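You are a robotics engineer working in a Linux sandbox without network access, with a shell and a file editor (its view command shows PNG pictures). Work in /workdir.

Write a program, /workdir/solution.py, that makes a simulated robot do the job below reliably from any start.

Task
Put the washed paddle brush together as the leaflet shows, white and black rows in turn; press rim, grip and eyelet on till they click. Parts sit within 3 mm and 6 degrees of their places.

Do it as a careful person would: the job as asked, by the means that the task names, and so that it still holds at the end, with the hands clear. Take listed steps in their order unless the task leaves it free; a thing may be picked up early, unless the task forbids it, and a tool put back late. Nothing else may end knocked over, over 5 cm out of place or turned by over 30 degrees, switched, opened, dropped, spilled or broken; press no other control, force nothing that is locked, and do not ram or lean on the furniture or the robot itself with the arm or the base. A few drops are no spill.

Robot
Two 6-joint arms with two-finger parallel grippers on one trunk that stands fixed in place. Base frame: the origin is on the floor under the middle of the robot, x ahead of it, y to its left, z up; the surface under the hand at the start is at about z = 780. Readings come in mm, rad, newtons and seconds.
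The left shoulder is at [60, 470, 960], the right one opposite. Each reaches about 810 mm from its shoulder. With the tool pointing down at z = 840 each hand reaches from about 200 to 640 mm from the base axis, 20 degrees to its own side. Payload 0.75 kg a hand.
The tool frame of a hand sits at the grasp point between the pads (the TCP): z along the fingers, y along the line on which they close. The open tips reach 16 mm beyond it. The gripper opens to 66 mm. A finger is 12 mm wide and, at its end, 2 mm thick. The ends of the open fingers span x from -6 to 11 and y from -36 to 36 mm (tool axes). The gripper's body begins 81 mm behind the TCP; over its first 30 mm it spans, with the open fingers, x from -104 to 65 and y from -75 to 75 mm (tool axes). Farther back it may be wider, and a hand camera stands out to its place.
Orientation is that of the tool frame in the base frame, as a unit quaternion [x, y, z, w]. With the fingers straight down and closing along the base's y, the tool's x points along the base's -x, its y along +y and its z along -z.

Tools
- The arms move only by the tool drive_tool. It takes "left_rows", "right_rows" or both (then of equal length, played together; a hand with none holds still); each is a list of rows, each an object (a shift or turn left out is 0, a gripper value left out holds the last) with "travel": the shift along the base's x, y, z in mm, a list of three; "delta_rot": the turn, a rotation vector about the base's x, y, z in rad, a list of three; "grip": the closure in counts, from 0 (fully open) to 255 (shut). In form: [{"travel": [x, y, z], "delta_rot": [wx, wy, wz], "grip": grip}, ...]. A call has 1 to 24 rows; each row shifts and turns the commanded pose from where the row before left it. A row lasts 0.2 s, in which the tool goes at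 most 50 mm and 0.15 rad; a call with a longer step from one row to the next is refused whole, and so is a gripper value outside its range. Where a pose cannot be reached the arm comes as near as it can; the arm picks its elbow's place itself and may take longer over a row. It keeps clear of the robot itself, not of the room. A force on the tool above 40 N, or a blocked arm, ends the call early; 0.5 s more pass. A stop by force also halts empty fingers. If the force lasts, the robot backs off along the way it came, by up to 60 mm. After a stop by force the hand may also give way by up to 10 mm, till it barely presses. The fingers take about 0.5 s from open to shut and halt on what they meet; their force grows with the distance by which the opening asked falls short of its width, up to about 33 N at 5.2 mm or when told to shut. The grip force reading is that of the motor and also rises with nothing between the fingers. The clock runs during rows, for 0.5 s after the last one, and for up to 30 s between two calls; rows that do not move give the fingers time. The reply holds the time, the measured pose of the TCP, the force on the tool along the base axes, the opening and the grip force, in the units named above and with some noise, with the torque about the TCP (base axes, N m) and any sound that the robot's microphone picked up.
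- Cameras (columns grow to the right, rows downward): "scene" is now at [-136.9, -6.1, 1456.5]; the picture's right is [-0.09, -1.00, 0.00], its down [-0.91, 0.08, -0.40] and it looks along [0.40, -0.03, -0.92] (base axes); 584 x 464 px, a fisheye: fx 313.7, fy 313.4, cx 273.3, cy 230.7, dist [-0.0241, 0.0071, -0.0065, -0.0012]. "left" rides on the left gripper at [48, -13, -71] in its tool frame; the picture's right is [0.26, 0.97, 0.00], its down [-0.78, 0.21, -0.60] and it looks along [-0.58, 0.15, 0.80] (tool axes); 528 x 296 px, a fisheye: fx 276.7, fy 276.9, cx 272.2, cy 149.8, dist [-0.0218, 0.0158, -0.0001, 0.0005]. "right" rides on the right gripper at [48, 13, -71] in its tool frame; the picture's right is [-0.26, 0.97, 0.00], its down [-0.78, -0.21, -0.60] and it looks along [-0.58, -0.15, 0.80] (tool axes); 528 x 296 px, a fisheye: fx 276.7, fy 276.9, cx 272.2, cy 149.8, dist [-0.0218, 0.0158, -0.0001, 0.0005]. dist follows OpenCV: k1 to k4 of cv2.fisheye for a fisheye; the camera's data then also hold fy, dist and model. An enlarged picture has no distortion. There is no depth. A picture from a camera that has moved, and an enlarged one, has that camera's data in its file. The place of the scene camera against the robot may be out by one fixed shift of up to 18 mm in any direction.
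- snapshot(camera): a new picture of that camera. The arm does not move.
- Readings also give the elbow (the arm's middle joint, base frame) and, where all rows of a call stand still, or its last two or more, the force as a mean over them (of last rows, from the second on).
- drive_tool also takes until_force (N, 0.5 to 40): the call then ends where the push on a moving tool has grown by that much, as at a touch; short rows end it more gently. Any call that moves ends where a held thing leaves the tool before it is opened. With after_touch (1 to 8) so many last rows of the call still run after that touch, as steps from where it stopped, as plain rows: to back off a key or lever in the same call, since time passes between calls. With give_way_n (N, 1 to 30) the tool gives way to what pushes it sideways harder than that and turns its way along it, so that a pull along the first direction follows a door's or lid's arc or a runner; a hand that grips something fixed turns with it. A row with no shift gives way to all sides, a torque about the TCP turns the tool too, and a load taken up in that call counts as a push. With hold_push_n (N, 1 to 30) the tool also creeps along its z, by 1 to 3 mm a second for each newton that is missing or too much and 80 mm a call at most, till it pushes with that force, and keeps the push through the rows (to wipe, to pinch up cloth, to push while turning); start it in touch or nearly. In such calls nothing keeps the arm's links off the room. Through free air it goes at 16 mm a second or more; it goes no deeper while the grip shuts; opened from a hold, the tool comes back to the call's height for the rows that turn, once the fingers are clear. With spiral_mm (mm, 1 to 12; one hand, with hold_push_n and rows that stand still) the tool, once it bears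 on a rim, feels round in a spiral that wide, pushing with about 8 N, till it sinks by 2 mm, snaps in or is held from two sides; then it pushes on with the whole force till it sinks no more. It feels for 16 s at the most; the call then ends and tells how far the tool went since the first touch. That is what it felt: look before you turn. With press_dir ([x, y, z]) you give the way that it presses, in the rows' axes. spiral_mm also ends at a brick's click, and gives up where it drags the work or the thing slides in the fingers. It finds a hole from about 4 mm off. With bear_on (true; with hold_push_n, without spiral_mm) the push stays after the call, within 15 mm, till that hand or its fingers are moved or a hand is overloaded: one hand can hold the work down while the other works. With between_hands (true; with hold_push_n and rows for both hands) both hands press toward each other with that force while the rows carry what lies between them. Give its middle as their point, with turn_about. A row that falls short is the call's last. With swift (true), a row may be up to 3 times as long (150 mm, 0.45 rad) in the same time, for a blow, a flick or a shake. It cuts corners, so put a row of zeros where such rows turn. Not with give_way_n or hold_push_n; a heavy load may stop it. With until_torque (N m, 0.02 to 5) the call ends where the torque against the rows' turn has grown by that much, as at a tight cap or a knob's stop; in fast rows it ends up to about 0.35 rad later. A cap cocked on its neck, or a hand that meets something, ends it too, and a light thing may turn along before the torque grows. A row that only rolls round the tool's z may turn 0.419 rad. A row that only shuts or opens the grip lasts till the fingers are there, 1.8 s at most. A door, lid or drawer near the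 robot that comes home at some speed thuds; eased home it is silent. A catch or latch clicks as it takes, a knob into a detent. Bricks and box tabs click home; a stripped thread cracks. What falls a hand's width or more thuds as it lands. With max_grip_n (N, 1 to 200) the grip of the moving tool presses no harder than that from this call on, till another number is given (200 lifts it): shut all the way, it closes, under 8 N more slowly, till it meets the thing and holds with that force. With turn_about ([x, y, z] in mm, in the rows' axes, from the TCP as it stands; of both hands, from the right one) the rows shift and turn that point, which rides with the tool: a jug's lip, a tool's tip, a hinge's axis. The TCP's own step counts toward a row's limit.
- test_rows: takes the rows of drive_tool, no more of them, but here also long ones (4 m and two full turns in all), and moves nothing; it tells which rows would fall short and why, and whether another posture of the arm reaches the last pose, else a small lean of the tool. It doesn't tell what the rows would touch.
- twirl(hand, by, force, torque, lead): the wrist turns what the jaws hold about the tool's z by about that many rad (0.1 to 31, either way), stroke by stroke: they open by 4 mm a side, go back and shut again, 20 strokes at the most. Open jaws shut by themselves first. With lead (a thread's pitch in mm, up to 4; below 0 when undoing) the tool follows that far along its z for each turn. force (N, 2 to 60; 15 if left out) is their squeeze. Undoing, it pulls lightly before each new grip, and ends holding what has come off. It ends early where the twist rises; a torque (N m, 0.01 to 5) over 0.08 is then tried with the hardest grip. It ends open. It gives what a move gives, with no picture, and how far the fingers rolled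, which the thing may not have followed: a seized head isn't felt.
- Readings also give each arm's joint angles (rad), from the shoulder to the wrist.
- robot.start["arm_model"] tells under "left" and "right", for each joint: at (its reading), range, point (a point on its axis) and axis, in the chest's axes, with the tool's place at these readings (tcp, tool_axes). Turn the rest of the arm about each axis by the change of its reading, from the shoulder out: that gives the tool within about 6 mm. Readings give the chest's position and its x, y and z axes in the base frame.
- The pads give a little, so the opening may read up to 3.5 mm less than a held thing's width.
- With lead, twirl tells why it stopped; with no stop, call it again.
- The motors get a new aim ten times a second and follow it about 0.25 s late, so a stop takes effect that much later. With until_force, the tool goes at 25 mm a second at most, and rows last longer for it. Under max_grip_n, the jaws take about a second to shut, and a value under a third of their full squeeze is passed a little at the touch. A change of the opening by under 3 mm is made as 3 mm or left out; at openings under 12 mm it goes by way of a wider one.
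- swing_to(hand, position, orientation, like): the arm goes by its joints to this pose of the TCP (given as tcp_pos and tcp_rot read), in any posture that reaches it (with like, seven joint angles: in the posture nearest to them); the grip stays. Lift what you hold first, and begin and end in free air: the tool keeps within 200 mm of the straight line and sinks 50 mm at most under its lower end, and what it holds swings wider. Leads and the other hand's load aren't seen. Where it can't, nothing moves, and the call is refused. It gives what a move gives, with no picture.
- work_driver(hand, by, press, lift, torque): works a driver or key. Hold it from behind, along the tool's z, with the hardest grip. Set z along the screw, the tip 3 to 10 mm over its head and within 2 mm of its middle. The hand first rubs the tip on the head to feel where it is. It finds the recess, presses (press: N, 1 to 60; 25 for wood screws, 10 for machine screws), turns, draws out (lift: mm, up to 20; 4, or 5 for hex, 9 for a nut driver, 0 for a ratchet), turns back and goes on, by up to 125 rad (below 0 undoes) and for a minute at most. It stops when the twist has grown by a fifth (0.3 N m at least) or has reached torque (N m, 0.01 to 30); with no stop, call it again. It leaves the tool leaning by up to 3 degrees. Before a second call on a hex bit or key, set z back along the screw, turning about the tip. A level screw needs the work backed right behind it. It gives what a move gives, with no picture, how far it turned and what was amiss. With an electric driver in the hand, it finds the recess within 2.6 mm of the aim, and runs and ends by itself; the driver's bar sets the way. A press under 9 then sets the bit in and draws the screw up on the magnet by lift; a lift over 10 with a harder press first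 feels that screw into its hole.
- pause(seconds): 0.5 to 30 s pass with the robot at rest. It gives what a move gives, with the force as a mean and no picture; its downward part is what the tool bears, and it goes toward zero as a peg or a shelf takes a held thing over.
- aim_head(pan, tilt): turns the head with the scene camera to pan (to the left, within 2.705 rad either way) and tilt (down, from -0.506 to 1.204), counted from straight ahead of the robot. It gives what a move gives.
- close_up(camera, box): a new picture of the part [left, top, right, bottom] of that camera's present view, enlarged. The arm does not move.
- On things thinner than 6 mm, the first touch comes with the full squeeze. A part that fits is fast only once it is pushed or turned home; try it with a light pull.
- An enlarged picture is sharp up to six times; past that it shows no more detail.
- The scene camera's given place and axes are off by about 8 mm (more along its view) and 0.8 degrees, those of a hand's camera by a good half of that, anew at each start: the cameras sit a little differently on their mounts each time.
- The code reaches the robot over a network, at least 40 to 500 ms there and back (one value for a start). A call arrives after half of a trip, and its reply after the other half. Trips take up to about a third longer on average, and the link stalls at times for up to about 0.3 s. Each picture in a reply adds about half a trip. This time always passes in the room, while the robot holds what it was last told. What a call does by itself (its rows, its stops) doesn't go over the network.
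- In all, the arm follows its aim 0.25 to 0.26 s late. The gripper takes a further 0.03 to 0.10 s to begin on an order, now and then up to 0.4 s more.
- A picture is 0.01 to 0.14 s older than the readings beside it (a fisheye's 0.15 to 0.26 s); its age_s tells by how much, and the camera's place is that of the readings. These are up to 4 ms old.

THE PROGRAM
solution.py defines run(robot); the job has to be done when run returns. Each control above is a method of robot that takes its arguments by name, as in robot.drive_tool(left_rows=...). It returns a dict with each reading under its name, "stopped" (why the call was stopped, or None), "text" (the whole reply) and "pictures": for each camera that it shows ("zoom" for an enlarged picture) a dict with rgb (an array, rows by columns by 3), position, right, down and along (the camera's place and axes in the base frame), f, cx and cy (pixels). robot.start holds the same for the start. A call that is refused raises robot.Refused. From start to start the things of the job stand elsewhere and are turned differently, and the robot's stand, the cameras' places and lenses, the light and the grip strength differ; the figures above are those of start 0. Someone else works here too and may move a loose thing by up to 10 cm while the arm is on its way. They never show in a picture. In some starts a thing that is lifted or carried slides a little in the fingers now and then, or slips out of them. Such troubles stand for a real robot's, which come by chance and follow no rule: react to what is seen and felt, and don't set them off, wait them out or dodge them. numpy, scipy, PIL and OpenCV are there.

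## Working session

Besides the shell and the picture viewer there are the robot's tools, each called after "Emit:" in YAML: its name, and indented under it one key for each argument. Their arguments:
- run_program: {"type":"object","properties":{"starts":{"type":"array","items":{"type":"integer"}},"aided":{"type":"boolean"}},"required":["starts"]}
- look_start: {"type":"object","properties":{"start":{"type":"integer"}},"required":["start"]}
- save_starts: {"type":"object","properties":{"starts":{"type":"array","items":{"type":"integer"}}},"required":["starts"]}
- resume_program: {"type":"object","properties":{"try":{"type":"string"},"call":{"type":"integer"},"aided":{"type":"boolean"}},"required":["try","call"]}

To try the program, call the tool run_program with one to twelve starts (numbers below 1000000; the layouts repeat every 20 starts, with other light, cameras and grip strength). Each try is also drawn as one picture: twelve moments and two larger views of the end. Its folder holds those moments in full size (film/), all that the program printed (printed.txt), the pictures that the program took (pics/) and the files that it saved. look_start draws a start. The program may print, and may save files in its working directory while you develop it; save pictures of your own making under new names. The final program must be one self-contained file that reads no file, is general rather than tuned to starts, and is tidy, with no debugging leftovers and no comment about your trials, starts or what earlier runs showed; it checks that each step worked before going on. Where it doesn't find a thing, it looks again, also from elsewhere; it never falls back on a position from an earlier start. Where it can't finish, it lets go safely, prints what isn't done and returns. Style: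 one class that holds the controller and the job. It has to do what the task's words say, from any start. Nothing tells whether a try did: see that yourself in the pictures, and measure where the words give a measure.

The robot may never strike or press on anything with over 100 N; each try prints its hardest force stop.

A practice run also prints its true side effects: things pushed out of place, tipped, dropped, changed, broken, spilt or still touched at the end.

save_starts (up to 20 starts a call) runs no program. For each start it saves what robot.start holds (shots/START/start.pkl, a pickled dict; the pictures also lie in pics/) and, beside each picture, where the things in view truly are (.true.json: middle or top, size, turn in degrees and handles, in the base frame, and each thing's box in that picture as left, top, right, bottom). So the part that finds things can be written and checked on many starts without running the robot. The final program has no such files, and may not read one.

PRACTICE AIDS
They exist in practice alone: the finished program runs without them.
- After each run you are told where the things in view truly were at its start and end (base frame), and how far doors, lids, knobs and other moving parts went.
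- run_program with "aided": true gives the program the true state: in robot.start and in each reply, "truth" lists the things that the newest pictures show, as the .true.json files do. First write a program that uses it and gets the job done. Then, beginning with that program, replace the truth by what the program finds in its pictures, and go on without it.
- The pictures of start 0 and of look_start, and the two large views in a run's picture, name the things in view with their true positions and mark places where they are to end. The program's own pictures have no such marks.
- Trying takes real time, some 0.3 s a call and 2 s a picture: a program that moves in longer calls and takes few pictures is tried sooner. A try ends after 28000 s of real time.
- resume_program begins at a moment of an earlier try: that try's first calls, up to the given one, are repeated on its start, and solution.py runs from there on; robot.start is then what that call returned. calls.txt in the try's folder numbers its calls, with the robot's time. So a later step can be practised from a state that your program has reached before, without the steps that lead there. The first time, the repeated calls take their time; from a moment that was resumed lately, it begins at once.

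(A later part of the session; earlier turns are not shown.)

```bash
cd /workdir && cp solution.py dev/final_035.py && sed -n 1,140p solution.py
```

```text
from itertools import product
from types import SimpleNamespace

import cv2
import numpy as np
from scipy.optimize import least_squares
from scipy.spatial.transform import Rotation

inv = np.linalg.inv
norm = np.linalg.norm
RANDOM = np.random.default_rng(0)
TABLE = 780.0
TIP = np.array([3.9, 0.0, 16.0])  # the middle of the fingers' ends in the tool's frame


# ---------------------------------------------------------------- frames

def frame(x=0.0, y=0.0, z=0.0, yaw=0.0, pitch=0.0, roll=0.0):
    """A 4 x 4 pose from a place in mm and angles in degrees."""
    pose = np.eye(4)
    pose[:3, :3] = Rotation.from_euler("ZYX", [yaw, pitch, roll], degrees=True).as_matrix()
    pose[:3, 3] = x, y, z
    return pose


def compose(place, axes):
    pose = np.eye(4)
    pose[:3, :3], pose[:3, 3] = axes, place
    return pose


def apply(pose, points):
    return np.asarray(points, float) @ pose[:3, :3].T + pose[:3, 3]


def turn(vector):
    return Rotation.from_rotvec(vector).as_matrix()


def rotvec(axes):
    return Rotation.from_matrix(axes[:3, :3]).as_rotvec()


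def nudge(pose, step):
    """The pose shifted and turned in its own axes."""
    return pose @ compose(step[:3], turn(step[3:]))


def offset(pose, other):
    """The step that nudges pose onto other."""
    between = inv(pose) @ other
    return np.r_[between[:3, 3], rotvec(between)]


def raised(pose, height):
    return frame(z=height) @ pose


def levelled(pose, height=TABLE):
    return frame(pose[0, 3], pose[1, 3], height, yaw_of(pose))


def yaw_of(pose):
    return np.degrees(np.arctan2(pose[1, 0], pose[0, 0]))


def tilt_of(pose):
    return np.degrees(np.arccos(np.clip(pose[2, 2], -1, 1)))


def wrap(angle, period=360.0):
    return (angle + period / 2) % period - period / 2


def unit(vectors):
    return vectors / np.maximum(norm(vectors, axis=-1, keepdims=True), 1e-9)


# ---------------------------------------------------------------- edges and solids
# An edge sample is a row of point and tangent. A solid is six planes, negative inside.

def line(start, end, step=2.5):
    start, end = np.array(start, float), np.array(end, float)
    count = max(2, round(norm(end - start) / step))
    along = (np.arange(count)[:, None] + 0.5) / count
    return np.hstack([start + along * (end - start), np.tile(unit(end - start), (count, 1))])


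def arc(x, y, z, radius, start=0, end=360, count=24):
    angle = np.radians(start + (end - start) * (np.arange(count) + 0.5) / count)
    cos, sin = np.cos(angle), np.sin(angle)
    return np.stack([x + radius * cos, y + radius * sin, z + 0 * cos, -sin, cos, 0 * cos], 1)


def outline(x, z, a, b, radius=0.0, counts=(20, 12, 2)):
    """A rounded rectangle of half sizes a and b about (x, 0, z), counter-clockwise."""
    parts = []
    for k, (sx, sy) in enumerate([(1, 1), (-1, 1), (-1, -1), (1, -1)]):
        if k % 2:
            ends = (x + sx * a, sy * (b - radius), z), (x + sx * a, -sy * (b - radius), z)
        else:
            ends = (x + sx * (a - radius), sy * b, z), (x - sx * (a - radius), sy * b, z)
        parts.append(line(*ends, norm(np.subtract(*ends)) / counts[k % 2]))
        if radius:
            parts.append(arc(x + sx * (a - radius), sy * (b - radius), z, radius, 90 * k, 90 * k + 90, counts[2]))
    return np.vstack(parts)


def tagged(edges, hollow=False, brink=False, border=False):
    """Adds two marks: the edge is the top of a wall, and the part's colour ends at it."""
    return np.c_[edges * np.repeat([1, -1 if hollow else 1], 3), np.tile([brink, border], (len(edges), 1))]


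def box(x0, x1, y0, y1, z0, z1):
    return np.array([[-1, 0, 0, x0], [1, 0, 0, -x1], [0, -1, 0, y0],
                     [0, 1, 0, -y1], [0, 0, -1, z0], [0, 0, 1, -z1]], float)


def walls(x, a, b, inner_a, inner_b, z0, z1, corner=0.0):
    """Four solids round a rectangular hollow."""
    return [box(x - a + corner, x + a - corner, inner_b, b, z0, z1),
            box(x - a + corner, x + a - corner, -b, -inner_b, z0, z1),
            box(x + inner_a, x + a, -b + corner, b - corner, z0, z1),
            box(x - a, x - inner_a, -b + corner, b - corner, z0, z1)]


def grid(xs, ys, z):
    return np.array([(x, y, z) for x in xs for y in ys], float)


def moved(pose, solids, grow=0.0):
    planes = np.asarray(solids) @ inv(pose)
    planes[..., 3] -= grow
    return planes


def hidden(points, eye, solids):
    """Which points have a solid between them and the eye."""
    if not len(solids):
        return np.zeros(len(points), bool)
```

Emit:
run_program:
  starts: [104,105,108,110,114,119,129,120,121,136,132,138]

```text
start 104: the program ran to its end; ended at 1514 s after 1194 calls; force stops 0; side effects: none; picture: runs/035_start104/film.png
truly, at the start (base frame, mm): paddle brush body middle [524.0, -64.0, 785.0], turned -78.0 degrees; pin row middle [394.0, 253.0, 803.0], turned -83.0 degrees; bristle row middle [407.0, 146.0, 802.0], turned -83.0 degrees; pin row middle [397.0, 226.0, 803.0], turned -83.0 degrees; bristle row middle [410.0, 119.0, 802.0], turned -83.0 degrees; pin row middle [400.0, 199.0, 803.0], turned -83.0 degrees; bristle row middle [413.0, 92.0, 802.0], turned -83.0 degrees; pin row middle [404.0, 172.0, 803.0], turned -83.0 degrees; slotted cushion middle [564.0, -363.0, 792.0], turned 44.0 degrees; brush rim middle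 [468.0, -285.0, 793.0], turned -90.0 degrees; handle grip middle [391.0, -147.0, 786.0], turned 128.0 degrees; hanging eyelet middle [562.0, -219.0, 796.0], turned -6.0 degrees; drying rack middle [404.0, 172.0, 788.0], turned -83.0 degrees; brush parts board middle [480.0, -285.0, 787.0], turned -90.0 degrees; hairbrush middle [674.0, 240.0, 796.0], turned 1.0 degrees
truly, at the end (base frame, mm): paddle brush body middle [431.0, -70.0, 785.0], turned 150.0 degrees; pin row middle [412.0, -59.0, 799.0], turned -30.0 degrees; bristle row middle [401.0, -52.0, 798.0], turned -30.0 degrees; pin row middle [389.0, -46.0, 799.0], turned 150.0 degrees; bristle row middle [379.0, -39.0, 798.0], turned -30.0 degrees; pin row middle [367.0, -33.0, 799.0], turned 150.0 degrees; bristle row middle [356.0, -26.0, 798.0], turned -30.0 degrees; pin row middle [345.0, -19.0, 799.0], turned 149.0 degrees; slotted cushion middle [378.0, -39.0, 789.0], turned -30.0 degrees; brush rim middle [379.0, -39.0, 792.0], turned 150.0 degrees; handle grip middle [471.0, -93.0, 793.0], turned -30.0 degrees; hanging eyelet middle [517.0, -120.0, 789.0], turned -9.0 degrees; brush parts board middle [480.0, -285.0, 787.0], turned -90.0 degrees; tail comb middle [345.0, -670.0, 759.0], turned -82.0 degrees; drying rack middle [404.0, 172.0, 788.0], turned -83.0 degrees; sideboard top drawer middle [492.0, 353.0, 640.0], slid to 0.0 (shut 0.0, open 400.0)
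truly, parts that move: sideboard top drawer slides from 0 (shut) to 400 (open) mm: 0 at the start, 0 to 0 on the way, 0 at the end; sideboard right door turns from 0 (shut) to 88 (open) degrees: 0 at the start, 0 to 0 on the way, 0 at the end
The brush is put together; rim, grip and eyelet have clicked home.

start 105: the program ran to its end; ended at 1655 s after 1306 calls; force stops 0; side effects: none; picture: runs/035_start105/film.png
truly, at the start (base frame, mm): paddle brush body middle [467.0, -118.0, 785.0], turned -101.0 degrees; pin row middle [383.0, 224.0, 803.0], turned -85.0 degrees; bristle row middle [393.0, 117.0, 802.0], turned -85.0 degrees; pin row middle [385.0, 198.0, 803.0], turned -85.0 degrees; bristle row middle [396.0, 90.0, 802.0], turned -85.0 degrees; pin row middle [388.0, 171.0, 803.0], turned -85.0 degrees; bristle row middle [398.0, 63.0, 802.0], turned -85.0 degrees; pin row middle [391.0, 144.0, 803.0], turned -85.0 degrees; slotted cushion middle [421.0, -192.0, 792.0], turned 152.0 degrees; brush rim middle [413.0, -345.0, 793.0], turned -87.0 degrees; handle grip middle [384.0, -43.0, 786.0], turned 48.0 degrees; hanging eyelet middle [272.0, -405.0, 788.0], turned 124.0 degrees; drying rack middle [391.0, 144.0, 788.0], turned -85.0 degrees; brush parts board middle [425.0, -344.0, 787.0], turned -87.0 degrees; brush leaflet middle [728.0, -127.0, 913.0], turned -101.0 degrees
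truly, at the end (base frame, mm): paddle brush body middle [300.0, 7.0, 785.0], turned -89.0 degrees; pin row middle [300.0, -15.0, 799.0], turned 92.0 degrees; bristle row middle [301.0, -28.0, 798.0], turned -88.0 degrees; pin row middle [301.0, -41.0, 799.0], turned -88.0 degrees; bristle row middle [301.0, -54.0, 798.0], turned -88.0 degrees; pin row middle [302.0, -67.0, 799.0], turned 92.0 degrees; bristle row middle [302.0, -80.0, 798.0], turned -88.0 degrees; pin row middle [302.0, -93.0, 799.0], turned -88.0 degrees; slotted cushion middle [301.0, -54.0, 789.0], turned -88.0 degrees; brush rim middle [301.0, -54.0, 792.0], turned 91.0 degrees; handle grip middle [298.0, 53.0, 793.0], turned 92.0 degrees; hanging eyelet middle [297.0, 106.0, 789.0], turned -51.0 degrees; brush parts board middle [425.0, -344.0, 787.0], turned -87.0 degrees; drying rack middle [391.0, 146.0, 788.0], turned -85.0 degrees; tail comb middle [295.0, -720.0, 759.0], turned -82.0 degrees; hairbrush middle [613.0, 336.0, 796.0], turned 9.0 degrees
truly, parts that move: sideboard top drawer slides from 0 (shut) to 400 (open) mm: 0 at the start, 0 to 0 on the way, 0 at the end; sideboard right door turns from 0 (shut) to 88 (open) degrees: 0 at the start, 0 to 0 on the way, 0 at the end
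728 s: the cushion does not go in
The brush is put together; rim, grip and eyelet have clicked home.

start 108: the program ran to its end; ended at 1485 s after 1032 calls; force stops 0; side effects: none; picture: runs/035_start108/film.png
truly, at the start (base frame, mm): paddle brush body middle [439.0, -63.0, 785.0], turned -89.0 degrees; pin row middle [373.0, 268.0, 803.0], turned -102.0 degrees; bristle row middle [350.0, 162.0, 802.0], turned -102.0 degrees; pin row middle [367.0, 242.0, 803.0], turned -102.0 degrees; bristle row middle [345.0, 136.0, 802.0], turned -102.0 degrees; pin row middle [361.0, 215.0, 803.0], turned -102.0 degrees; bristle row middle [339.0, 110.0, 802.0], turned -102.0 degrees; pin row middle [356.0, 189.0, 803.0], turned -102.0 degrees; slotted cushion middle [366.0, -112.0, 789.0], turned -48.0 degrees; brush rim middle [418.0, -285.0, 793.0], turned -90.0 degrees; handle grip middle [546.0, -49.0, 786.0], turned 177.0 degrees; brush parts board middle [430.0, -285.0, 787.0], turned -90.0 degrees; drying rack middle [356.0, 189.0, 788.0], turned -102.0 degrees; brush leaflet middle [706.0, -66.0, 913.0], turned -88.0 degrees; hairbrush middle [624.0, 240.0, 796.0], turned 1.0 degrees; hair clump middle [696.0, 242.0, 814.0]
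truly, at the end (base frame, mm): paddle brush body middle [434.0, -34.0, 785.0], turned 94.0 degrees; pin row middle [432.0, -12.0, 799.0], turned 94.0 degrees; bristle row middle [431.0, 1.0, 798.0], turned 94.0 degrees; pin row middle [430.0, 14.0, 799.0], turned -86.0 degrees; bristle row middle [429.0, 27.0, 798.0], turned -86.0 degrees; pin row middle [428.0, 40.0, 799.0], turned 94.0 degrees; bristle row middle [428.0, 53.0, 798.0], turned 94.0 degrees; pin row middle [427.0, 66.0, 799.0], turned -86.0 degrees; slotted cushion middle [429.0, 26.0, 789.0], turned 94.0 degrees; brush rim middle [429.0, 27.0, 792.0], turned 94.0 degrees; handle grip middle [438.0, -80.0, 793.0], turned -86.0 degrees; hanging eyelet middle [442.0, -133.0, 789.0], turned 78.0 degrees; brush parts board middle [430.0, -285.0, 787.0], turned -90.0 degrees; drying rack middle [356.0, 189.0, 788.0], turned -102.0 degrees; tail comb middle [295.0, -670.0, 759.0], turned -82.0 degrees; hairbrush middle [613.0, 386.0, 796.0], turned 9.0 degrees
truly, parts that move: sideboard top drawer slides from 0 (shut) to 400 (open) mm: 0 at the start, 0 to 0 on the way, 0 at the end; sideboard right door turns from 0 (shut) to 88 (open) degrees: 0 at the start, 0 to 0 on the way, 0 at the end
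The brush is put together; rim, grip and eyelet have clicked home.

start 110: the program ran to its end; ended at 1535 s after 974 calls; force stops 0; side effects: none; picture: runs/035_start110/film.png
truly, at the start (base frame, mm): paddle brush body middle [503.0, 37.0, 785.0], turned -86.0 degrees; pin row middle [413.0, 316.0, 803.0], turned -93.0 degrees; bristle row middle [408.0, 208.0, 802.0], turned -93.0 degrees; pin row middle [412.0, 289.0, 803.0], turned -93.0 degrees; bristle row middle [407.0, 181.0, 802.0], turned -93.0 degrees; pin row middle [411.0, 262.0, 803.0], turned -93.0 degrees; bristle row middle [406.0, 154.0, 802.0], turned -93.0 degrees; pin row middle [409.0, 235.0, 803.0], turned -93.0 degrees; slotted cushion middle [561.0, -76.0, 790.0], turned -28.0 degrees; brush rim middle [468.0, -235.0, 793.0], turned -90.0 degrees; handle grip middle [378.0, -280.0, 794.0], turned -86.0 degrees; hanging eyelet middle [579.0, -414.0, 765.0], turned -24.0 degrees; drying rack middle [409.0, 235.0, 788.0], turned -93.0 degrees; brush parts board middle [480.0, -235.0, 787.0], turned -90.0 degrees; hairbrush middle [674.0, 290.0, 796.0], turned 1.0 degrees
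truly, at the end (base frame, mm): paddle brush body middle [415.0, 73.0, 785.0], turned -149.0 degrees; pin row middle [396.0, 62.0, 799.0], turned 31.0 degrees; bristle row middle [385.0, 55.0, 798.0], turned 30.0 degrees; pin row middle [374.0, 49.0, 799.0], turned 31.0 degrees; bristle row middle [362.0, 42.0, 798.0], turned 31.0 degrees; pin row middle [352.0, 35.0, 799.0], turned 31.0 degrees; bristle row middle [340.0, 28.0, 798.0], turned -149.0 degrees; pin row middle [329.0, 22.0, 799.0], turned -149.0 degrees; slotted cushion middle [363.0, 42.0, 789.0], turned 31.0 degrees; brush rim middle [363.0, 42.0, 792.0], turned -149.0 degrees; handle grip middle [454.0, 97.0, 793.0], turned 31.0 degrees; hanging eyelet middle [500.0, 124.0, 789.0], turned 17.0 degrees; drying rack middle [410.0, 234.0, 788.0], turned -93.0 degrees; tail comb middle [345.0, -620.0, 759.0], turned -82.0 degrees; brush parts board middle [481.0, -235.0, 787.0], turned -90.0 degrees; sideboard top drawer middle [492.0, 402.0, 640.0], slid to 0.0 (shut 0.0, open 400.0)
truly, parts that move: sideboard top drawer slides from 0 (shut) to 400 (open) mm: 0 at the start, 0 to 0 on the way, 0 at the end; sideboard right door turns from 0 (shut) to 88 (open) degrees: 0 at the start, 0 to 0 on the way, 0 at the end
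1109 s: the fingers did not close on the grip
The brush is put together; rim, grip and eyelet have clicked home.

start 114: the program ran to its end; ended at 1487 s after 1161 calls; force stops 0; side effects: none; picture: runs/035_start114/film.png
truly, at the start (base frame, mm): paddle brush body middle [453.0, -102.0, 785.0], turned -89.0 degrees; pin row middle [364.0, 211.0, 803.0], turned -95.0 degrees; bristle row middle [355.0, 103.0, 802.0], turned -95.0 degrees; pin row middle [362.0, 184.0, 803.0], turned -95.0 degrees; bristle row middle [353.0, 76.0, 802.0], turned -95.0 degrees; pin row middle [360.0, 157.0, 803.0], turned -95.0 degrees; bristle row middle [351.0, 49.0, 802.0], turned -95.0 degrees; pin row middle [357.0, 130.0, 803.0], turned -95.0 degrees; slotted cushion middle [449.0, -236.0, 793.0], turned -162.0 degrees; brush rim middle [417.0, -342.0, 793.0], turned -89.0 degrees; handle grip middle [516.0, -318.0, 794.0], turned -156.0 degrees; hanging eyelet middle [299.0, -131.0, 788.0], turned 34.0 degrees; drying rack middle [357.0, 130.0, 788.0], turned -95.0 degrees; brush parts board middle [429.0, -342.0, 787.0], turned -89.0 degrees; brush leaflet middle [716.0, -122.0, 913.0], turned -99.0 degrees
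truly, at the end (base frame, mm): paddle brush body middle [449.0, -89.0, 785.0], turned 90.0 degrees; pin row middle [449.0, -67.0, 799.0], turned -91.0 degrees; bristle row middle [449.0, -54.0, 798.0], turned -91.0 degrees; pin row middle [449.0, -41.0, 799.0], turned -90.0 degrees; bristle row middle [449.0, -28.0, 798.0], turned -90.0 degrees; pin row middle [449.0, -15.0, 799.0], turned 89.0 degrees; bristle row middle [449.0, -2.0, 798.0], turned -90.0 degrees; pin row middle [450.0, 11.0, 799.0], turned -90.0 degrees; slotted cushion middle [449.0, -28.0, 789.0], turned -90.0 degrees; brush rim middle [449.0, -28.0, 792.0], turned 89.0 degrees; handle grip middle [449.0, -135.0, 793.0], turned 90.0 degrees; hanging eyelet middle [449.0, -188.0, 789.0], turned -117.0 degrees; brush parts board middle [429.0, -341.0, 787.0], turned -88.0 degrees; tail comb middle [295.0, -720.0, 759.0], turned -82.0 degrees; drying rack middle [356.0, 130.0, 788.0], turned -95.0 degrees; hairbrush middle [613.0, 336.0, 796.0], turned 9.0 degrees
truly, parts that move: sideboard top drawer slides from 0 (shut) to 400 (open) mm: 0 at the start, 0 to 0 on the way, 0 at the end; sideboard right door turns from 0 (shut) to 88 (open) degrees: 0 at the start, 0 to 0 on the way, 0 at the end
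The brush is put together; rim, grip and eyelet have clicked home.

start 119: the program ran to its end; ended at 1374 s after 994 calls; force stops 0; side effects: none; picture: runs/035_start119/film.png
truly, at the start (base frame, mm): paddle brush body middle [590.0, -27.0, 785.0], turned -108.0 degrees; pin row middle [423.0, 263.0, 803.0], turned -87.0 degrees; bristle row middle [428.0, 155.0, 802.0], turned -87.0 degrees; pin row middle [424.0, 236.0, 803.0], turned -87.0 degrees; bristle row middle [430.0, 128.0, 802.0], turned -87.0 degrees; pin row middle [426.0, 209.0, 803.0], turned -87.0 degrees; bristle row middle [431.0, 101.0, 802.0], turned -87.0 degrees; pin row middle [427.0, 182.0, 803.0], turned -87.0 degrees; slotted cushion middle [602.0, -291.0, 793.0], turned -86.0 degrees; brush rim middle [512.0, -297.0, 793.0], turned -86.0 degrees; handle grip middle [558.0, -128.0, 793.0], turned -9.0 degrees; hanging eyelet middle [502.0, -36.0, 788.0], turned -86.0 degrees; drying rack middle [427.0, 182.0, 788.0], turned -87.0 degrees; brush parts board middle [524.0, -296.0, 787.0], turned -86.0 degrees; sideboard top drawer middle [542.0, 352.0, 640.0], slid to 0.0 (shut 0.0, open 400.0); hairbrush middle [724.0, 240.0, 796.0], turned 1.0 degrees
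truly, at the end (base frame, mm): paddle brush body middle [526.0, 391.0, 785.0], turned 92.0 degrees; pin row middle [525.0, 413.0, 799.0], turned -88.0 degrees; bristle row middle [524.0, 426.0, 798.0], turned -88.0 degrees; pin row middle [524.0, 438.0, 799.0], turned -88.0 degrees; bristle row middle [524.0, 451.0, 798.0], turned -88.0 degrees; pin row middle [523.0, 465.0, 799.0], turned -88.0 degrees; bristle row middle [523.0, 478.0, 798.0], turned 92.0 degrees; pin row middle [523.0, 491.0, 799.0], turned -88.0 degrees; slotted cushion middle [523.0, 451.0, 789.0], turned 92.0 degrees; brush rim middle [523.0, 451.0, 792.0], turned -89.0 degrees; handle grip middle [527.0, 344.0, 793.0], turned 92.0 degrees; hanging eyelet middle [529.0, 291.0, 789.0], turned 36.0 degrees; brush parts board middle [523.0, -296.0, 787.0], turned -86.0 degrees; drying rack middle [426.0, 183.0, 788.0], turned -87.0 degrees; tail comb middle [395.0, -670.0, 759.0], turned -82.0 degrees; sideboard top drawer middle [542.0, 352.0, 640.0], slid to 0.0 (shut 0.0, open 400.0)
truly, parts that move: sideboard top drawer slides from 0 (shut) to 400 (open) mm: 0 at the start, 0 to 0 on the way, 0 at the end; sideboard right door turns from 0 (shut) to 88 (open) degrees: 0 at the start, 0 to 0 on the way, 0 at the end
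The brush is put together; rim, grip and eyelet have clicked home.

start 129: the program ran to its end; ended at 1884 s after 1658 calls; force stops 0; side effects: none; picture: runs/035_start129/film.png
truly, at the start (base frame, mm): paddle brush body middle [408.0, 7.0, 785.0], turned -90.0 degrees; pin row middle [263.0, 322.0, 803.0], turned -75.0 degrees; bristle row middle [290.0, 218.0, 802.0], turned -75.0 degrees; pin row middle [269.0, 296.0, 803.0], turned -75.0 degrees; bristle row middle [297.0, 191.0, 802.0], turned -75.0 degrees; pin row middle [276.0, 270.0, 803.0], turned -75.0 degrees; bristle row middle [304.0, 165.0, 802.0], turned -75.0 degrees; pin row middle [283.0, 244.0, 803.0], turned -75.0 degrees; slotted cushion middle [436.0, -115.0, 793.0], turned -91.0 degrees; brush rim middle [366.0, -233.0, 793.0], turned -90.0 degrees; handle grip middle [314.0, 77.0, 786.0], turned -30.0 degrees; hanging eyelet middle [336.0, 12.0, 788.0], turned 125.0 degrees; drying rack middle [283.0, 244.0, 788.0], turned -75.0 degrees; brush parts board middle [378.0, -233.0, 787.0], turned -90.0 degrees; hairbrush middle [574.0, 290.0, 796.0], turned 1.0 degrees; hair clump middle [646.0, 292.0, 814.0]
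truly, at the end (base frame, mm): paddle brush body middle [426.0, 126.0, 785.0], turned -108.0 degrees; pin row middle [419.0, 105.0, 799.0], turned -108.0 degrees; bristle row middle [415.0, 93.0, 798.0], turned -108.0 degrees; pin row middle [411.0, 80.0, 799.0], turned -108.0 degrees; bristle row middle [407.0, 68.0, 798.0], turned -108.0 degrees; pin row middle [403.0, 55.0, 799.0], turned 72.0 degrees; bristle row middle [399.0, 43.0, 798.0], turned -108.0 degrees; pin row middle [395.0, 31.0, 799.0], turned -108.0 degrees; slotted cushion middle [407.0, 68.0, 789.0], turned -108.0 degrees; brush rim middle [407.0, 68.0, 792.0], turned 72.0 degrees; handle grip middle [440.0, 170.0, 793.0], turned -108.0 degrees; hanging eyelet middle [457.0, 220.0, 789.0], turned 46.0 degrees; drying rack middle [284.0, 241.0, 788.0], turned -76.0 degrees; brush parts board middle [378.0, -233.0, 787.0], turned -90.0 degrees; tail comb middle [245.0, -620.0, 759.0], turned -82.0 degrees; hairbrush middle [563.0, 436.0, 796.0], turned 9.0 degrees
691 s: the cushion does not go in
1002 s: the cushion does not go in
The brush is put together; rim, grip and eyelet have clicked home.

start 120: the program ran to its end; ended at 1289 s after 1030 calls; force stops 0; side effects: none; picture: runs/035_start120/film.png
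truly, at the start (base frame, mm): paddle brush body middle [510.0, 55.0, 785.0], turned -90.0 degrees; pin row middle [438.0, 372.0, 803.0], turned -104.0 degrees; bristle row middle [411.0, 267.0, 802.0], turned -104.0 degrees; pin row middle [431.0, 346.0, 803.0], turned -104.0 degrees; bristle row middle [404.0, 241.0, 802.0], turned -104.0 degrees; pin row middle [425.0, 319.0, 803.0], turned -104.0 degrees; bristle row middle [398.0, 215.0, 802.0], turned -104.0 degrees; pin row middle [418.0, 293.0, 803.0], turned -104.0 degrees; slotted cushion middle [588.0, -60.0, 791.0], turned -88.0 degrees; brush rim middle [466.0, -176.0, 793.0], turned -80.0 degrees; handle grip middle [437.0, 101.0, 786.0], turned 101.0 degrees; hanging eyelet middle [526.0, -216.0, 796.0], turned -89.0 degrees; drying rack middle [418.0, 293.0, 788.0], turned -104.0 degrees; brush parts board middle [478.0, -174.0, 787.0], turned -80.0 degrees; hairbrush middle [674.0, 340.0, 796.0], turned 1.0 degrees; hair clump middle [746.0, 342.0, 814.0]
truly, at the end (base frame, mm): paddle brush body middle [329.0, 32.0, 785.0], turned -90.0 degrees; pin row middle [330.0, 11.0, 799.0], turned 90.0 degrees; bristle row middle [330.0, -2.0, 798.0], turned 90.0 degrees; pin row middle [330.0, -15.0, 799.0], turned 90.0 degrees; bristle row middle [330.0, -28.0, 798.0], turned 90.0 degrees; pin row middle [330.0, -42.0, 799.0], turned 90.0 degrees; bristle row middle [330.0, -54.0, 798.0], turned -90.0 degrees; pin row middle [330.0, -68.0, 799.0], turned 90.0 degrees; slotted cushion middle [329.0, -28.0, 789.0], turned -90.0 degrees; brush rim middle [329.0, -29.0, 792.0], turned 90.0 degrees; handle grip middle [329.0, 78.0, 793.0], turned 90.0 degrees; hanging eyelet middle [329.0, 131.0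, 789.0], turned -3.0 degrees; tail comb middle [345.0, -570.0, 759.0], turned -82.0 degrees; drying rack middle [417.0, 294.0, 788.0], turned -105.0 degrees; sideboard top drawer middle [492.0, 453.0, 640.0], slid to 0.0 (shut 0.0, open 400.0); brush parts board middle [478.0, -174.0, 787.0], turned -80.0 degrees
truly, parts that move: sideboard top drawer slides from 0 (shut) to 400 (open) mm: 0 at the start, 0 to 0 on the way, 0 at the end; sideboard right door turns from 0 (shut) to 88 (open) degrees: 0 at the start, 0 to 0 on the way, 0 at the end
The brush is put together; rim, grip and eyelet have clicked home.

start 121: the program ran to its end; ended at 1413 s after 1002 calls; force stops 0; side effects: none; picture: runs/035_start121/film.png
truly, at the start (base frame, mm): paddle brush body middle [552.0, -144.0, 785.0], turned -89.0 degrees; pin row middle [441.0, 166.0, 803.0], turned -92.0 degrees; bristle row middle [437.0, 58.0, 802.0], turned -92.0 degrees; pin row middle [440.0, 139.0, 803.0], turned -92.0 degrees; bristle row middle [437.0, 31.0, 802.0], turned -92.0 degrees; pin row middle [439.0, 112.0, 803.0], turned -92.0 degrees; bristle row middle [436.0, 4.0, 802.0], turned -92.0 degrees; pin row middle [438.0, 85.0, 803.0], turned -92.0 degrees; slotted cushion middle [445.0, -242.0, 785.0], turned 2.0 degrees; brush rim middle [518.0, -380.0, 793.0], turned -93.0 degrees; handle grip middle [611.0, -127.0, 786.0], turned -39.0 degrees; hanging eyelet middle [447.0, -111.0, 788.0], turned -29.0 degrees; drying rack middle [438.0, 85.0, 788.0], turned -92.0 degrees; sideboard top drawer middle [542.0, 252.0, 640.0], slid to 0.0 (shut 0.0, open 400.0); brush parts board middle [530.0, -381.0, 787.0], turned -93.0 degrees
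truly, at the end (base frame, mm): paddle brush body middle [520.0, 430.0, 785.0], turned 66.0 degrees; pin row middle [529.0, 450.0, 799.0], turned -114.0 degrees; bristle row middle [534.0, 461.0, 798.0], turned 66.0 degrees; pin row middle [539.0, 473.0, 799.0], turned 66.0 degrees; bristle row middle [545.0, 485.0, 798.0], turned 66.0 degrees; pin row middle [550.0, 497.0, 799.0], turned 66.0 degrees; pin row middle [561.0, 520.0, 799.0], turned 65.0 degrees; slotted cushion middle [545.0, 485.0, 789.0], turned 65.0 degrees; brush rim middle [545.0, 485.0, 792.0], turned 66.0 degrees; handle grip middle [501.0, 388.0, 793.0], turned 65.0 degrees; hanging eyelet middle [479.0, 339.0, 789.0], turned 72.0 degrees; brush parts board middle [530.0, -381.0, 787.0], turned -93.0 degrees; tail comb middle [395.0, -770.0, 759.0], turned -82.0 degrees
truly, parts that move: sideboard top drawer slides from 0 (shut) to 400 (open) mm: 0 at the start, 0 to 0 on the way, 0 at the end; sideboard right door turns from 0 (shut) to 88 (open) degrees: 0 at the start, 0 to 0 on the way, 0 at the end
The brush is put together; rim, grip and eyelet have clicked home.

start 136: the program ran to its end; ended at 1270 s after 984 calls; force stops 0; side effects: none; picture: runs/035_start136/film.png
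truly, at the start (base frame, mm): paddle brush body middle [412.0, 28.0, 785.0], turned -65.0 degrees; pin row middle [303.0, 375.0, 803.0], turned -92.0 degrees; bristle row middle [300.0, 267.0, 802.0], turned -92.0 degrees; pin row middle [302.0, 348.0, 803.0], turned -92.0 degrees; bristle row middle [299.0, 240.0, 802.0], turned -92.0 degrees; pin row middle [302.0, 321.0, 803.0], turned -92.0 degrees; bristle row middle [299.0, 213.0, 802.0], turned -92.0 degrees; pin row middle [301.0, 294.0, 803.0], turned -92.0 degrees; slotted cushion middle [486.0, 10.0, 789.0], turned -49.0 degrees; brush rim middle [368.0, -185.0, 793.0], turned -90.0 degrees; handle grip middle [252.0, -64.0, 786.0], turned -158.0 degrees; hanging eyelet middle [232.0, -130.0, 788.0], turned -25.0 degrees; brush parts board middle [380.0, -185.0, 787.0], turned -90.0 degrees; drying rack middle [301.0, 294.0, 788.0], turned -92.0 degrees; hairbrush middle [574.0, 340.0, 796.0], turned 1.0 degrees; brush leaflet middle [665.0, -28.0, 913.0], turned -94.0 degrees
truly, at the end (base frame, mm): paddle brush body middle [338.0, 93.0, 785.0], turned -139.0 degrees; pin row middle [322.0, 78.0, 799.0], turned 40.0 degrees; bristle row middle [312.0, 69.0, 798.0], turned 40.0 degrees; pin row middle [303.0, 61.0, 799.0], turned 41.0 degrees; bristle row middle [293.0, 53.0, 798.0], turned -139.0 degrees; pin row middle [283.0, 44.0, 799.0], turned 41.0 degrees; bristle row middle [273.0, 36.0, 798.0], turned -139.0 degrees; pin row middle [263.0, 27.0, 799.0], turned 41.0 degrees; slotted cushion middle [292.0, 53.0, 789.0], turned -139.0 degrees; brush rim middle [292.0, 53.0, 792.0], turned 41.0 degrees; handle grip middle [373.0, 123.0, 793.0], turned -139.0 degrees; hanging eyelet middle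 [413.0, 158.0, 789.0], turned -71.0 degrees; drying rack middle [304.0, 292.0, 788.0], turned -91.0 degrees; tail comb middle [245.0, -570.0, 759.0], turned -82.0 degrees; brush parts board middle [380.0, -185.0, 787.0], turned -90.0 degrees; hairbrush middle [563.0, 486.0, 796.0], turned 9.0 degrees
The brush is put together; rim, grip and eyelet have clicked home.

start 132: the program ran to its end; ended at 1641 s after 995 calls; force stops 0; side effects: none; picture: runs/035_start132/film.png
truly, at the start (base frame, mm): paddle brush body middle [548.0, -60.0, 785.0], turned -106.0 degrees; pin row middle [499.0, 274.0, 803.0], turned -101.0 degrees; bristle row middle [477.0, 168.0, 802.0], turned -101.0 degrees; pin row middle [493.0, 248.0, 803.0], turned -101.0 degrees; bristle row middle [472.0, 142.0, 802.0], turned -101.0 degrees; pin row middle [488.0, 221.0, 803.0], turned -101.0 degrees; bristle row middle [467.0, 115.0, 802.0], turned -101.0 degrees; pin row middle [483.0, 195.0, 803.0], turned -101.0 degrees; slotted cushion middle [454.0, -128.0, 789.0], turned 131.0 degrees; brush rim middle [518.0, -285.0, 793.0], turned -90.0 degrees; handle grip middle [752.0, -362.0, 786.0], turned 160.0 degrees; hanging eyelet middle [379.0, -365.0, 788.0], turned 178.0 degrees; brush parts board middle [530.0, -285.0, 787.0], turned -90.0 degrees; drying rack middle [483.0, 195.0, 788.0], turned -101.0 degrees
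truly, at the end (base frame, mm): paddle brush body middle [514.0, 448.0, 785.0], turned 29.0 degrees; pin row middle [533.0, 459.0, 799.0], turned 29.0 degrees; bristle row middle [544.0, 466.0, 798.0], turned 29.0 degrees; pin row middle [555.0, 472.0, 799.0], turned 29.0 degrees; bristle row middle [567.0, 478.0, 798.0], turned 29.0 degrees; pin row middle [578.0, 485.0, 799.0], turned 29.0 degrees; bristle row middle [589.0, 491.0, 798.0], turned 29.0 degrees; pin row middle [601.0, 497.0, 799.0], turned 29.0 degrees; slotted cushion middle [567.0, 478.0, 789.0], turned -151.0 degrees; brush rim middle [567.0, 478.0, 792.0], turned 29.0 degrees; handle grip middle [474.0, 426.0, 793.0], turned -150.0 degrees; hanging eyelet middle [428.0, 400.0, 789.0], turned -123.0 degrees; brush parts board middle [529.0, -285.0, 787.0], turned -90.0 degrees; tail comb middle [395.0, -670.0, 759.0], turned -82.0 degrees; drying rack middle [480.0, 196.0, 788.0], turned -101.0 degrees
truly, parts that move: sideboard top drawer slides from 0 (shut) to 400 (open) mm: 0 at the start, 0 to 0 on the way, 0 at the end; sideboard right door turns from 0 (shut) to 88 (open) degrees: 0 at the start, 0 to 0 on the way, 0 at the end
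The brush is put together; rim, grip and eyelet have clicked home.

start 138: the program ran to its end; ended at 1613 s after 1108 calls; force stops 0; side effects: none; picture: runs/035_start138/film.png
truly, at the start (base frame, mm): paddle brush body middle [527.0, -63.0, 785.0], turned -100.0 degrees; pin row middle [405.0, 215.0, 803.0], turned -95.0 degrees; bristle row middle [395.0, 107.0, 802.0], turned -95.0 degrees; pin row middle [402.0, 188.0, 803.0], turned -95.0 degrees; bristle row middle [393.0, 81.0, 802.0], turned -95.0 degrees; pin row middle [400.0, 161.0, 803.0], turned -95.0 degrees; bristle row middle [391.0, 54.0, 802.0], turned -95.0 degrees; pin row middle [398.0, 134.0, 803.0], turned -95.0 degrees; slotted cushion middle [546.0, -171.0, 791.0], turned 114.0 degrees; brush rim middle [468.0, -335.0, 793.0], turned -90.0 degrees; handle grip middle [321.0, -37.0, 786.0], turned -129.0 degrees; hanging eyelet middle [563.0, -348.0, 796.0], turned 140.0 degrees; drying rack middle [398.0, 134.0, 788.0], turned -95.0 degrees; brush parts board middle [480.0, -335.0, 787.0], turned -90.0 degrees; hairbrush middle [674.0, 190.0, 796.0], turned 1.0 degrees; sideboard top drawer middle [492.0, 303.0, 640.0], slid to 0.0 (shut 0.0, open 400.0)
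truly, at the end (base frame, mm): paddle brush body middle [479.0, 48.0, 785.0], turned -94.0 degrees; pin row middle [477.0, 26.0, 799.0], turned 86.0 degrees; bristle row middle [476.0, 13.0, 798.0], turned -94.0 degrees; pin row middle [476.0, 0.0, 799.0], turned -94.0 degrees; bristle row middle [475.0, -13.0, 798.0], turned -94.0 degrees; pin row middle [474.0, -26.0, 799.0], turned -94.0 degrees; bristle row middle [473.0, -39.0, 798.0], turned -93.0 degrees; pin row middle [472.0, -52.0, 799.0], turned -94.0 degrees; slotted cushion middle [475.0, -13.0, 789.0], turned 87.0 degrees; brush rim middle [475.0, -13.0, 792.0], turned 87.0 degrees; handle grip middle [482.0, 94.0, 793.0], turned -94.0 degrees; hanging eyelet middle [486.0, 147.0, 789.0], turned 80.0 degrees; brush parts board middle [480.0, -335.0, 787.0], turned -90.0 degrees; tail comb middle [345.0, -720.0, 759.0], turned -82.0 degrees; drying rack middle [396.0, 136.0, 788.0], turned -95.0 degrees; sideboard top drawer middle [492.0, 303.0, 640.0], slid to 0.0 (shut 0.0, open 400.0)
truly, parts that move: sideboard top drawer slides from 0 (shut) to 400 (open) mm: 0 at the start, 0 to 0 on the way, 0 at the end; sideboard right door turns from 0 (shut) to 88 (open) degrees: 0 at the start, 0 to 0 on the way, 0 at the end
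The brush is put together; rim, grip and eyelet have clicked home.
```

View /workdir/runs/035_start121/film.png

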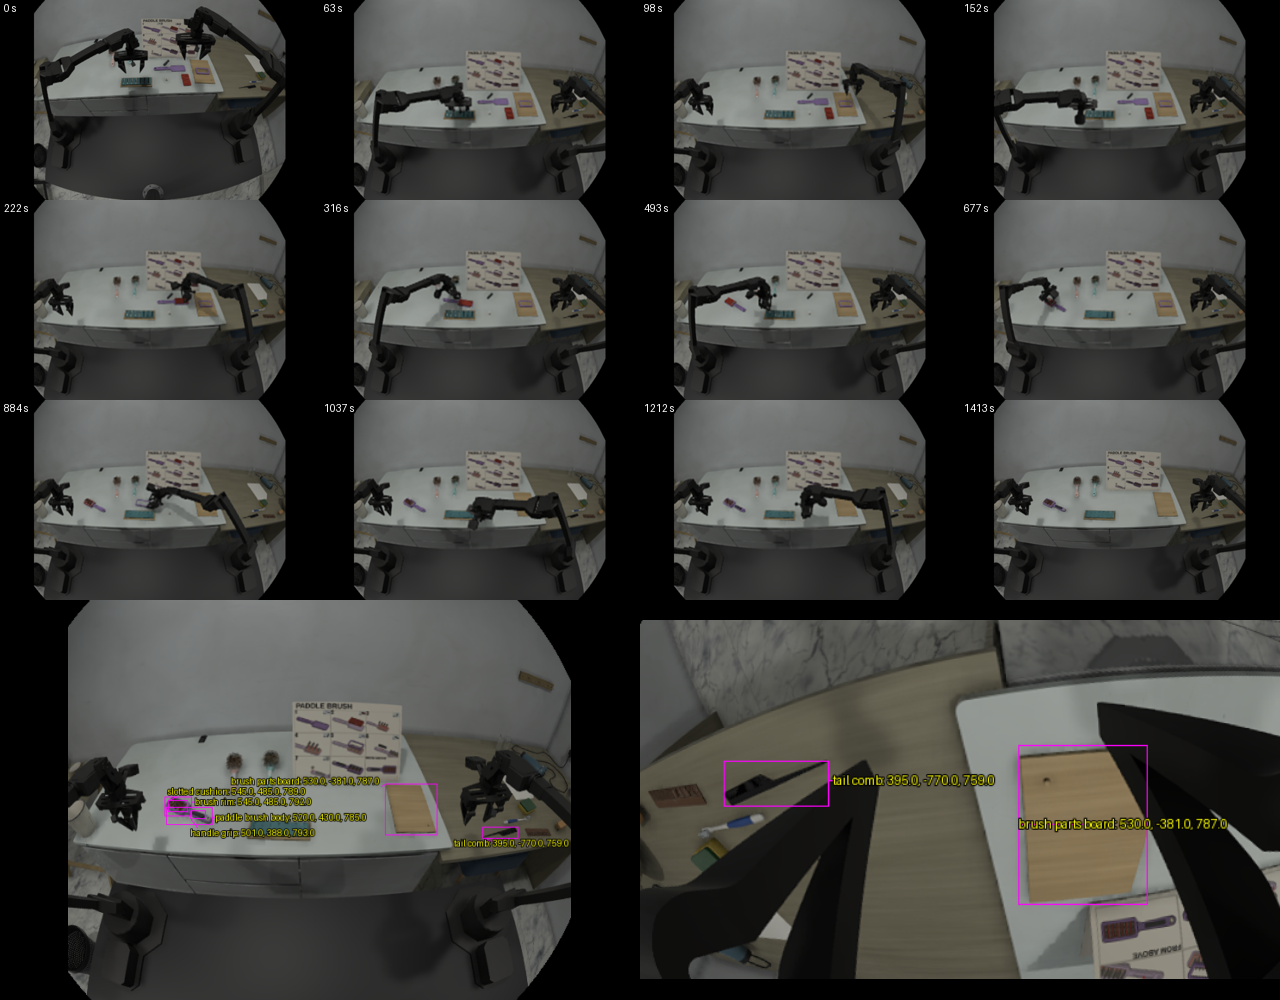

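```bash
cd /workdir && ls runs/035_start121 runs/035_start121/film && ls runs/035_start121/pics | tail -8 && tail -5 runs/035_start121/calls.txt | cut -c1-250; for s in 104 105 108 110 114 119 129 120 121 136 132 138; do echo "== $s"; cat runs/035_start$s/printed.txt; grep -ci "snap" runs/035_start$s/calls.txt; done
```

```text
runs/035_start121:
calls.txt
film
film.png
pics
printed.txt
solution.py

runs/035_start121/film:
00_0s.png
01_63s.png
02_98s.png
03_152s.png
04_222s.png
05_316s.png
06_493s.png
07_677s.png
08_884s.png
09_1037s.png
10_1212s.png
11_1413s.png
980_zoom.json
980_zoom.png
985_zoom.json
985_zoom.png
988_zoom.json
988_zoom.png
996_zoom.json
996_zoom.png
998 1405.7 s drive_tool
999 1406.7 s drive_tool
1000 1407.7 s drive_tool
1001 1411.7 s drive_tool
1002 1412.5 s swing_to
== 104
The brush is put together; rim, grip and eyelet have clicked home.
1
== 105
728 s: the cushion does not go in
The brush is put together; rim, grip and eyelet have clicked home.
1
== 108
The brush is put together; rim, grip and eyelet have clicked home.
1
== 110
1109 s: the fingers did not close on the grip
The brush is put together; rim, grip and eyelet have clicked home.
1
== 114
The brush is put together; rim, grip and eyelet have clicked home.
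1
== 119
The brush is put together; rim, grip and eyelet have clicked home.
1
== 129
691 s: the cushion does not go in
1002 s: the cushion does not go in
The brush is put together; rim, grip and eyelet have clicked home.
1
== 120
The brush is put together; rim, grip and eyelet have clicked home.
1
== 121
The brush is put together; rim, grip and eyelet have clicked home.
1
== 136
The brush is put together; rim, grip and eyelet have clicked home.
1
== 132
The brush is put together; rim, grip and eyelet have clicked home.
1
== 138
The brush is put together; rim, grip and eyelet have clicked home.
1
```

```bash
cd /workdir && ls runs/035_start121/pics | sort -n | tail -40 | tr '\n' ' '; echo; cat dev/show.py | head -40; grep -n -i "heard\|click" runs/035_start121/calls.txt | head
```

```text
885_zoom.json 885_zoom.png 905_zoom.json 905_zoom.png 910_zoom.json 910_zoom.png 921_zoom.json 921_zoom.png 926_zoom.json 926_zoom.png 930_zoom.json 930_zoom.png 944_zoom.json 944_zoom.png 950_zoom.json 950_zoom.png 957_zoom.json 957_zoom.png 960_zoom.json 960_zoom.png 963_zoom.json 963_zoom.png 967_zoom.json 967_zoom.png 975_zoom.json 975_zoom.png 980_zoom.json 980_zoom.png 985_zoom.json 985_zoom.png 988_zoom.json 988_zoom.png 996_zoom.json 996_zoom.png 1032_zoom.json 1032_zoom.png 1037_zoom.json 1037_zoom.png 1040_zoom.json 1040_zoom.png 
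import sys
from lib import *
def getfit(run,fits,n):
    d=[f for f in fits if f['n']==n][0];rgb=cv2.imread('/workdir/runs/%s/view%03d.jpg'%(run,d['view']))[...,::-1]
    v=make_view(dict(rgb=rgb,f=d['f'],cx=d['centre'][0],cy=d['centre'][1],position=d['cam'][:3,3],right=d['cam'][:3,0],down=d['cam'][:3,1],along=d['cam'][:3,2]),cast(run,fits,d['arm']));return v,d
_c={}
def cast(run,fits,arm):
    if (run,arm) not in _c:_c[run,arm]=np.median(np.vstack([greys(cv2.imread('/workdir/runs/%s/view%03d.jpg'%(run,n))[...,::-1]) for n in sorted({d['view'] for d in fits if d['arm']==arm})[:30]]),0)
    return _c[run,arm]
_d={}
def fits_of(run):
    if run not in _d:_d[run]=pickle.load(open(f'/workdir/runs/{run}/dump.pkl','rb'))[1]
    return _d[run]
if __name__=='__main__':
    import os
    if os.path.exists('v/a.png'):os.remove('v/a.png')
    cols,sc=int(sys.argv[1]),float(sys.argv[2]);ims=[]
    for n in sys.argv[3:]:
        if '_' in n:a,b=n.split('_');run='%03d_start%s'%(int(a),b);continue
        v,d=getfit(run,fits_of(run),int(n.rstrip('cp')));ims.append(draw(v,d['shape'],d['prior'] if 'p' in n else d['pose'],d['screens'],sc,'%s %s %s %.2f'%(run.split('start')[1],n,d['name'],d['match']),'c' in n))
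    save(ims,cols)
```

```bash
cd /workdir && python3 - <<'E'
import cv2,glob,numpy as np,os
fs=sorted(glob.glob('runs/035_start121/pics/*_zoom.png'),key=lambda f:int(os.path.basename(f).split('_')[0]))
print(len(fs)); sel=fs[-24:]
ims=[]
for f in sel:
    im=cv2.imread(f); im=cv2.resize(im,(320,int(320*im.shape[0]/im.shape[1]))); im=cv2.copyMakeBorder(im,0,max(0,240-im.shape[0]),0,0,cv2.BORDER_CONSTANT)[:240]
    cv2.putText(im,os.path.basename(f)[:-9],(3,14),0,.5,(0,255,255),1); ims.append(im)
cv2.imwrite('v/a.png',np.vstack([np.hstack(ims[i:i+6]) for i in range(0,24,6)]))
E
```

```text
155
```

View /workdir/v/a.png

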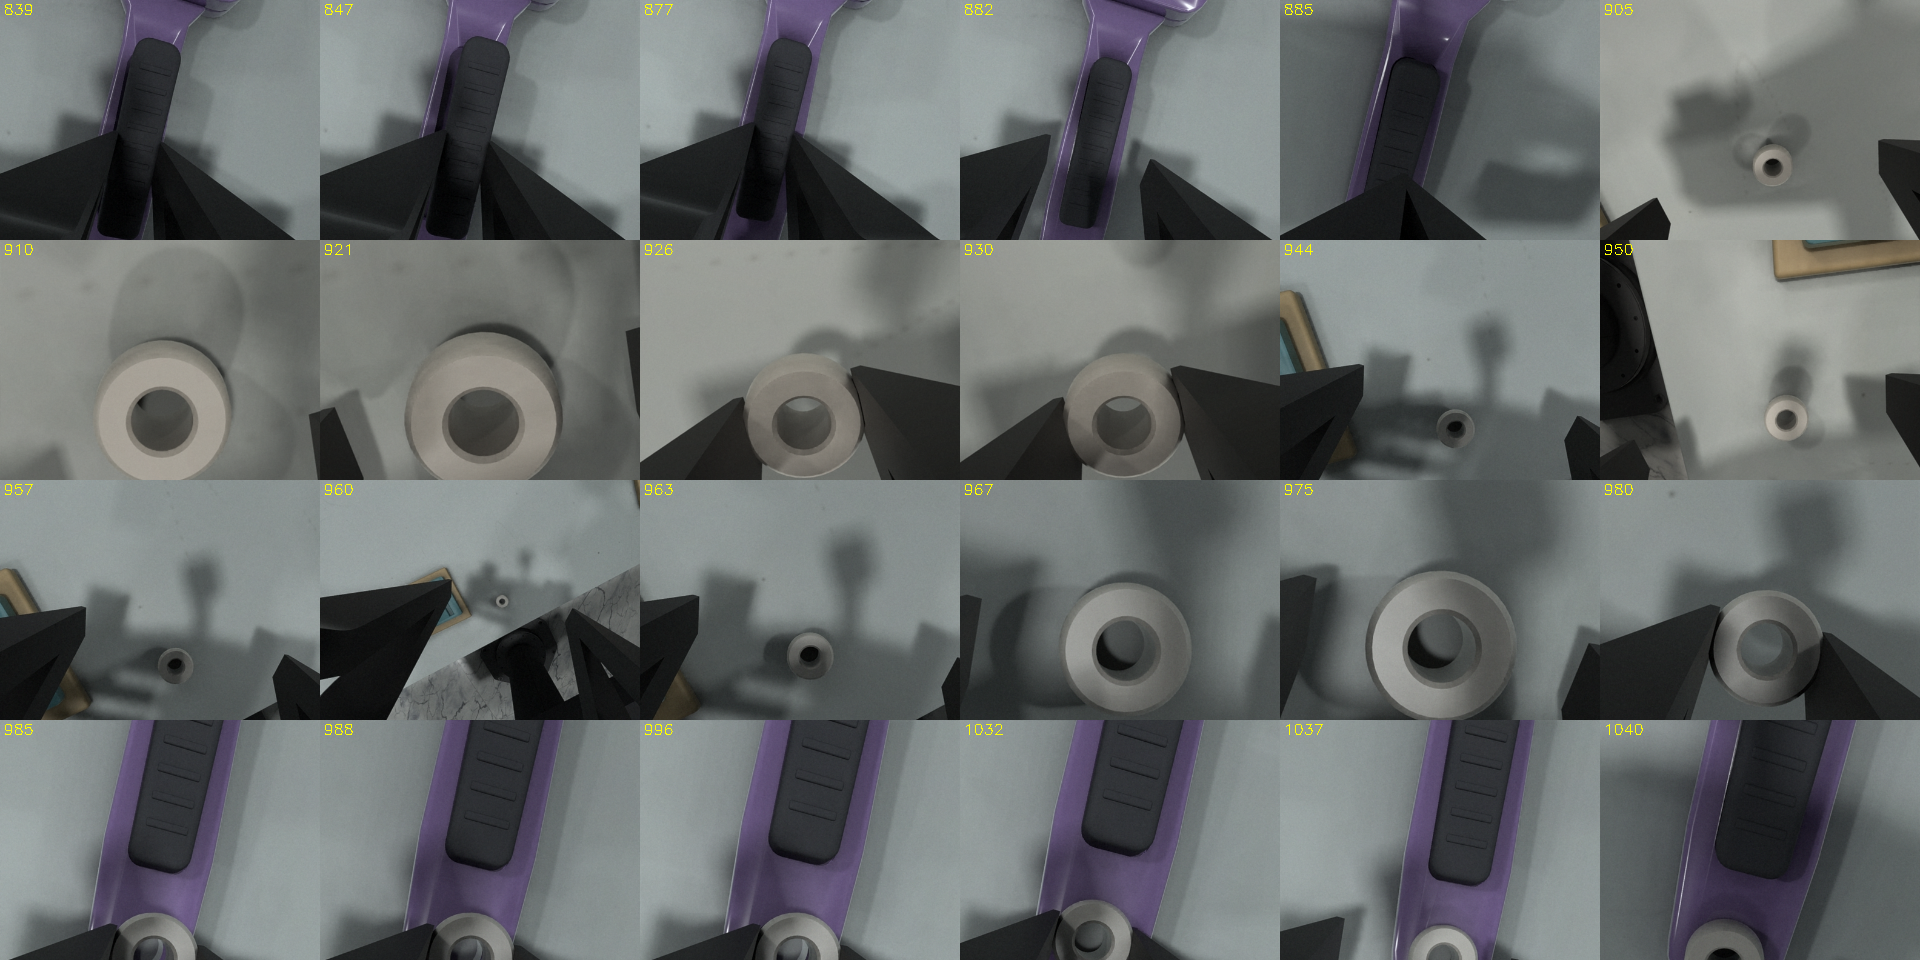

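```bash
cd /workdir && python3 - <<'E'
import cv2,glob,numpy as np,os
fs=sorted(glob.glob('runs/035_start121/pics/*_zoom.png'),key=lambda f:int(os.path.basename(f).split('_')[0]))
sel=fs[-48:-28]
ims=[]
for f in sel:
    im=cv2.imread(f); im=cv2.resize(im,(384,int(384*im.shape[0]/im.shape[1]))); im=cv2.copyMakeBorder(im,0,max(0,288-im.shape[0]),0,0,cv2.BORDER_CONSTANT)[:288]
    cv2.putText(im,os.path.basename(f)[:-9],(3,14),0,.5,(0,255,255),1); ims.append(im)
cv2.imwrite('v/a.png',np.vstack([np.hstack(ims[i:i+5]) for i in range(0,20,5)]))
E
```

```text
(no output)
```

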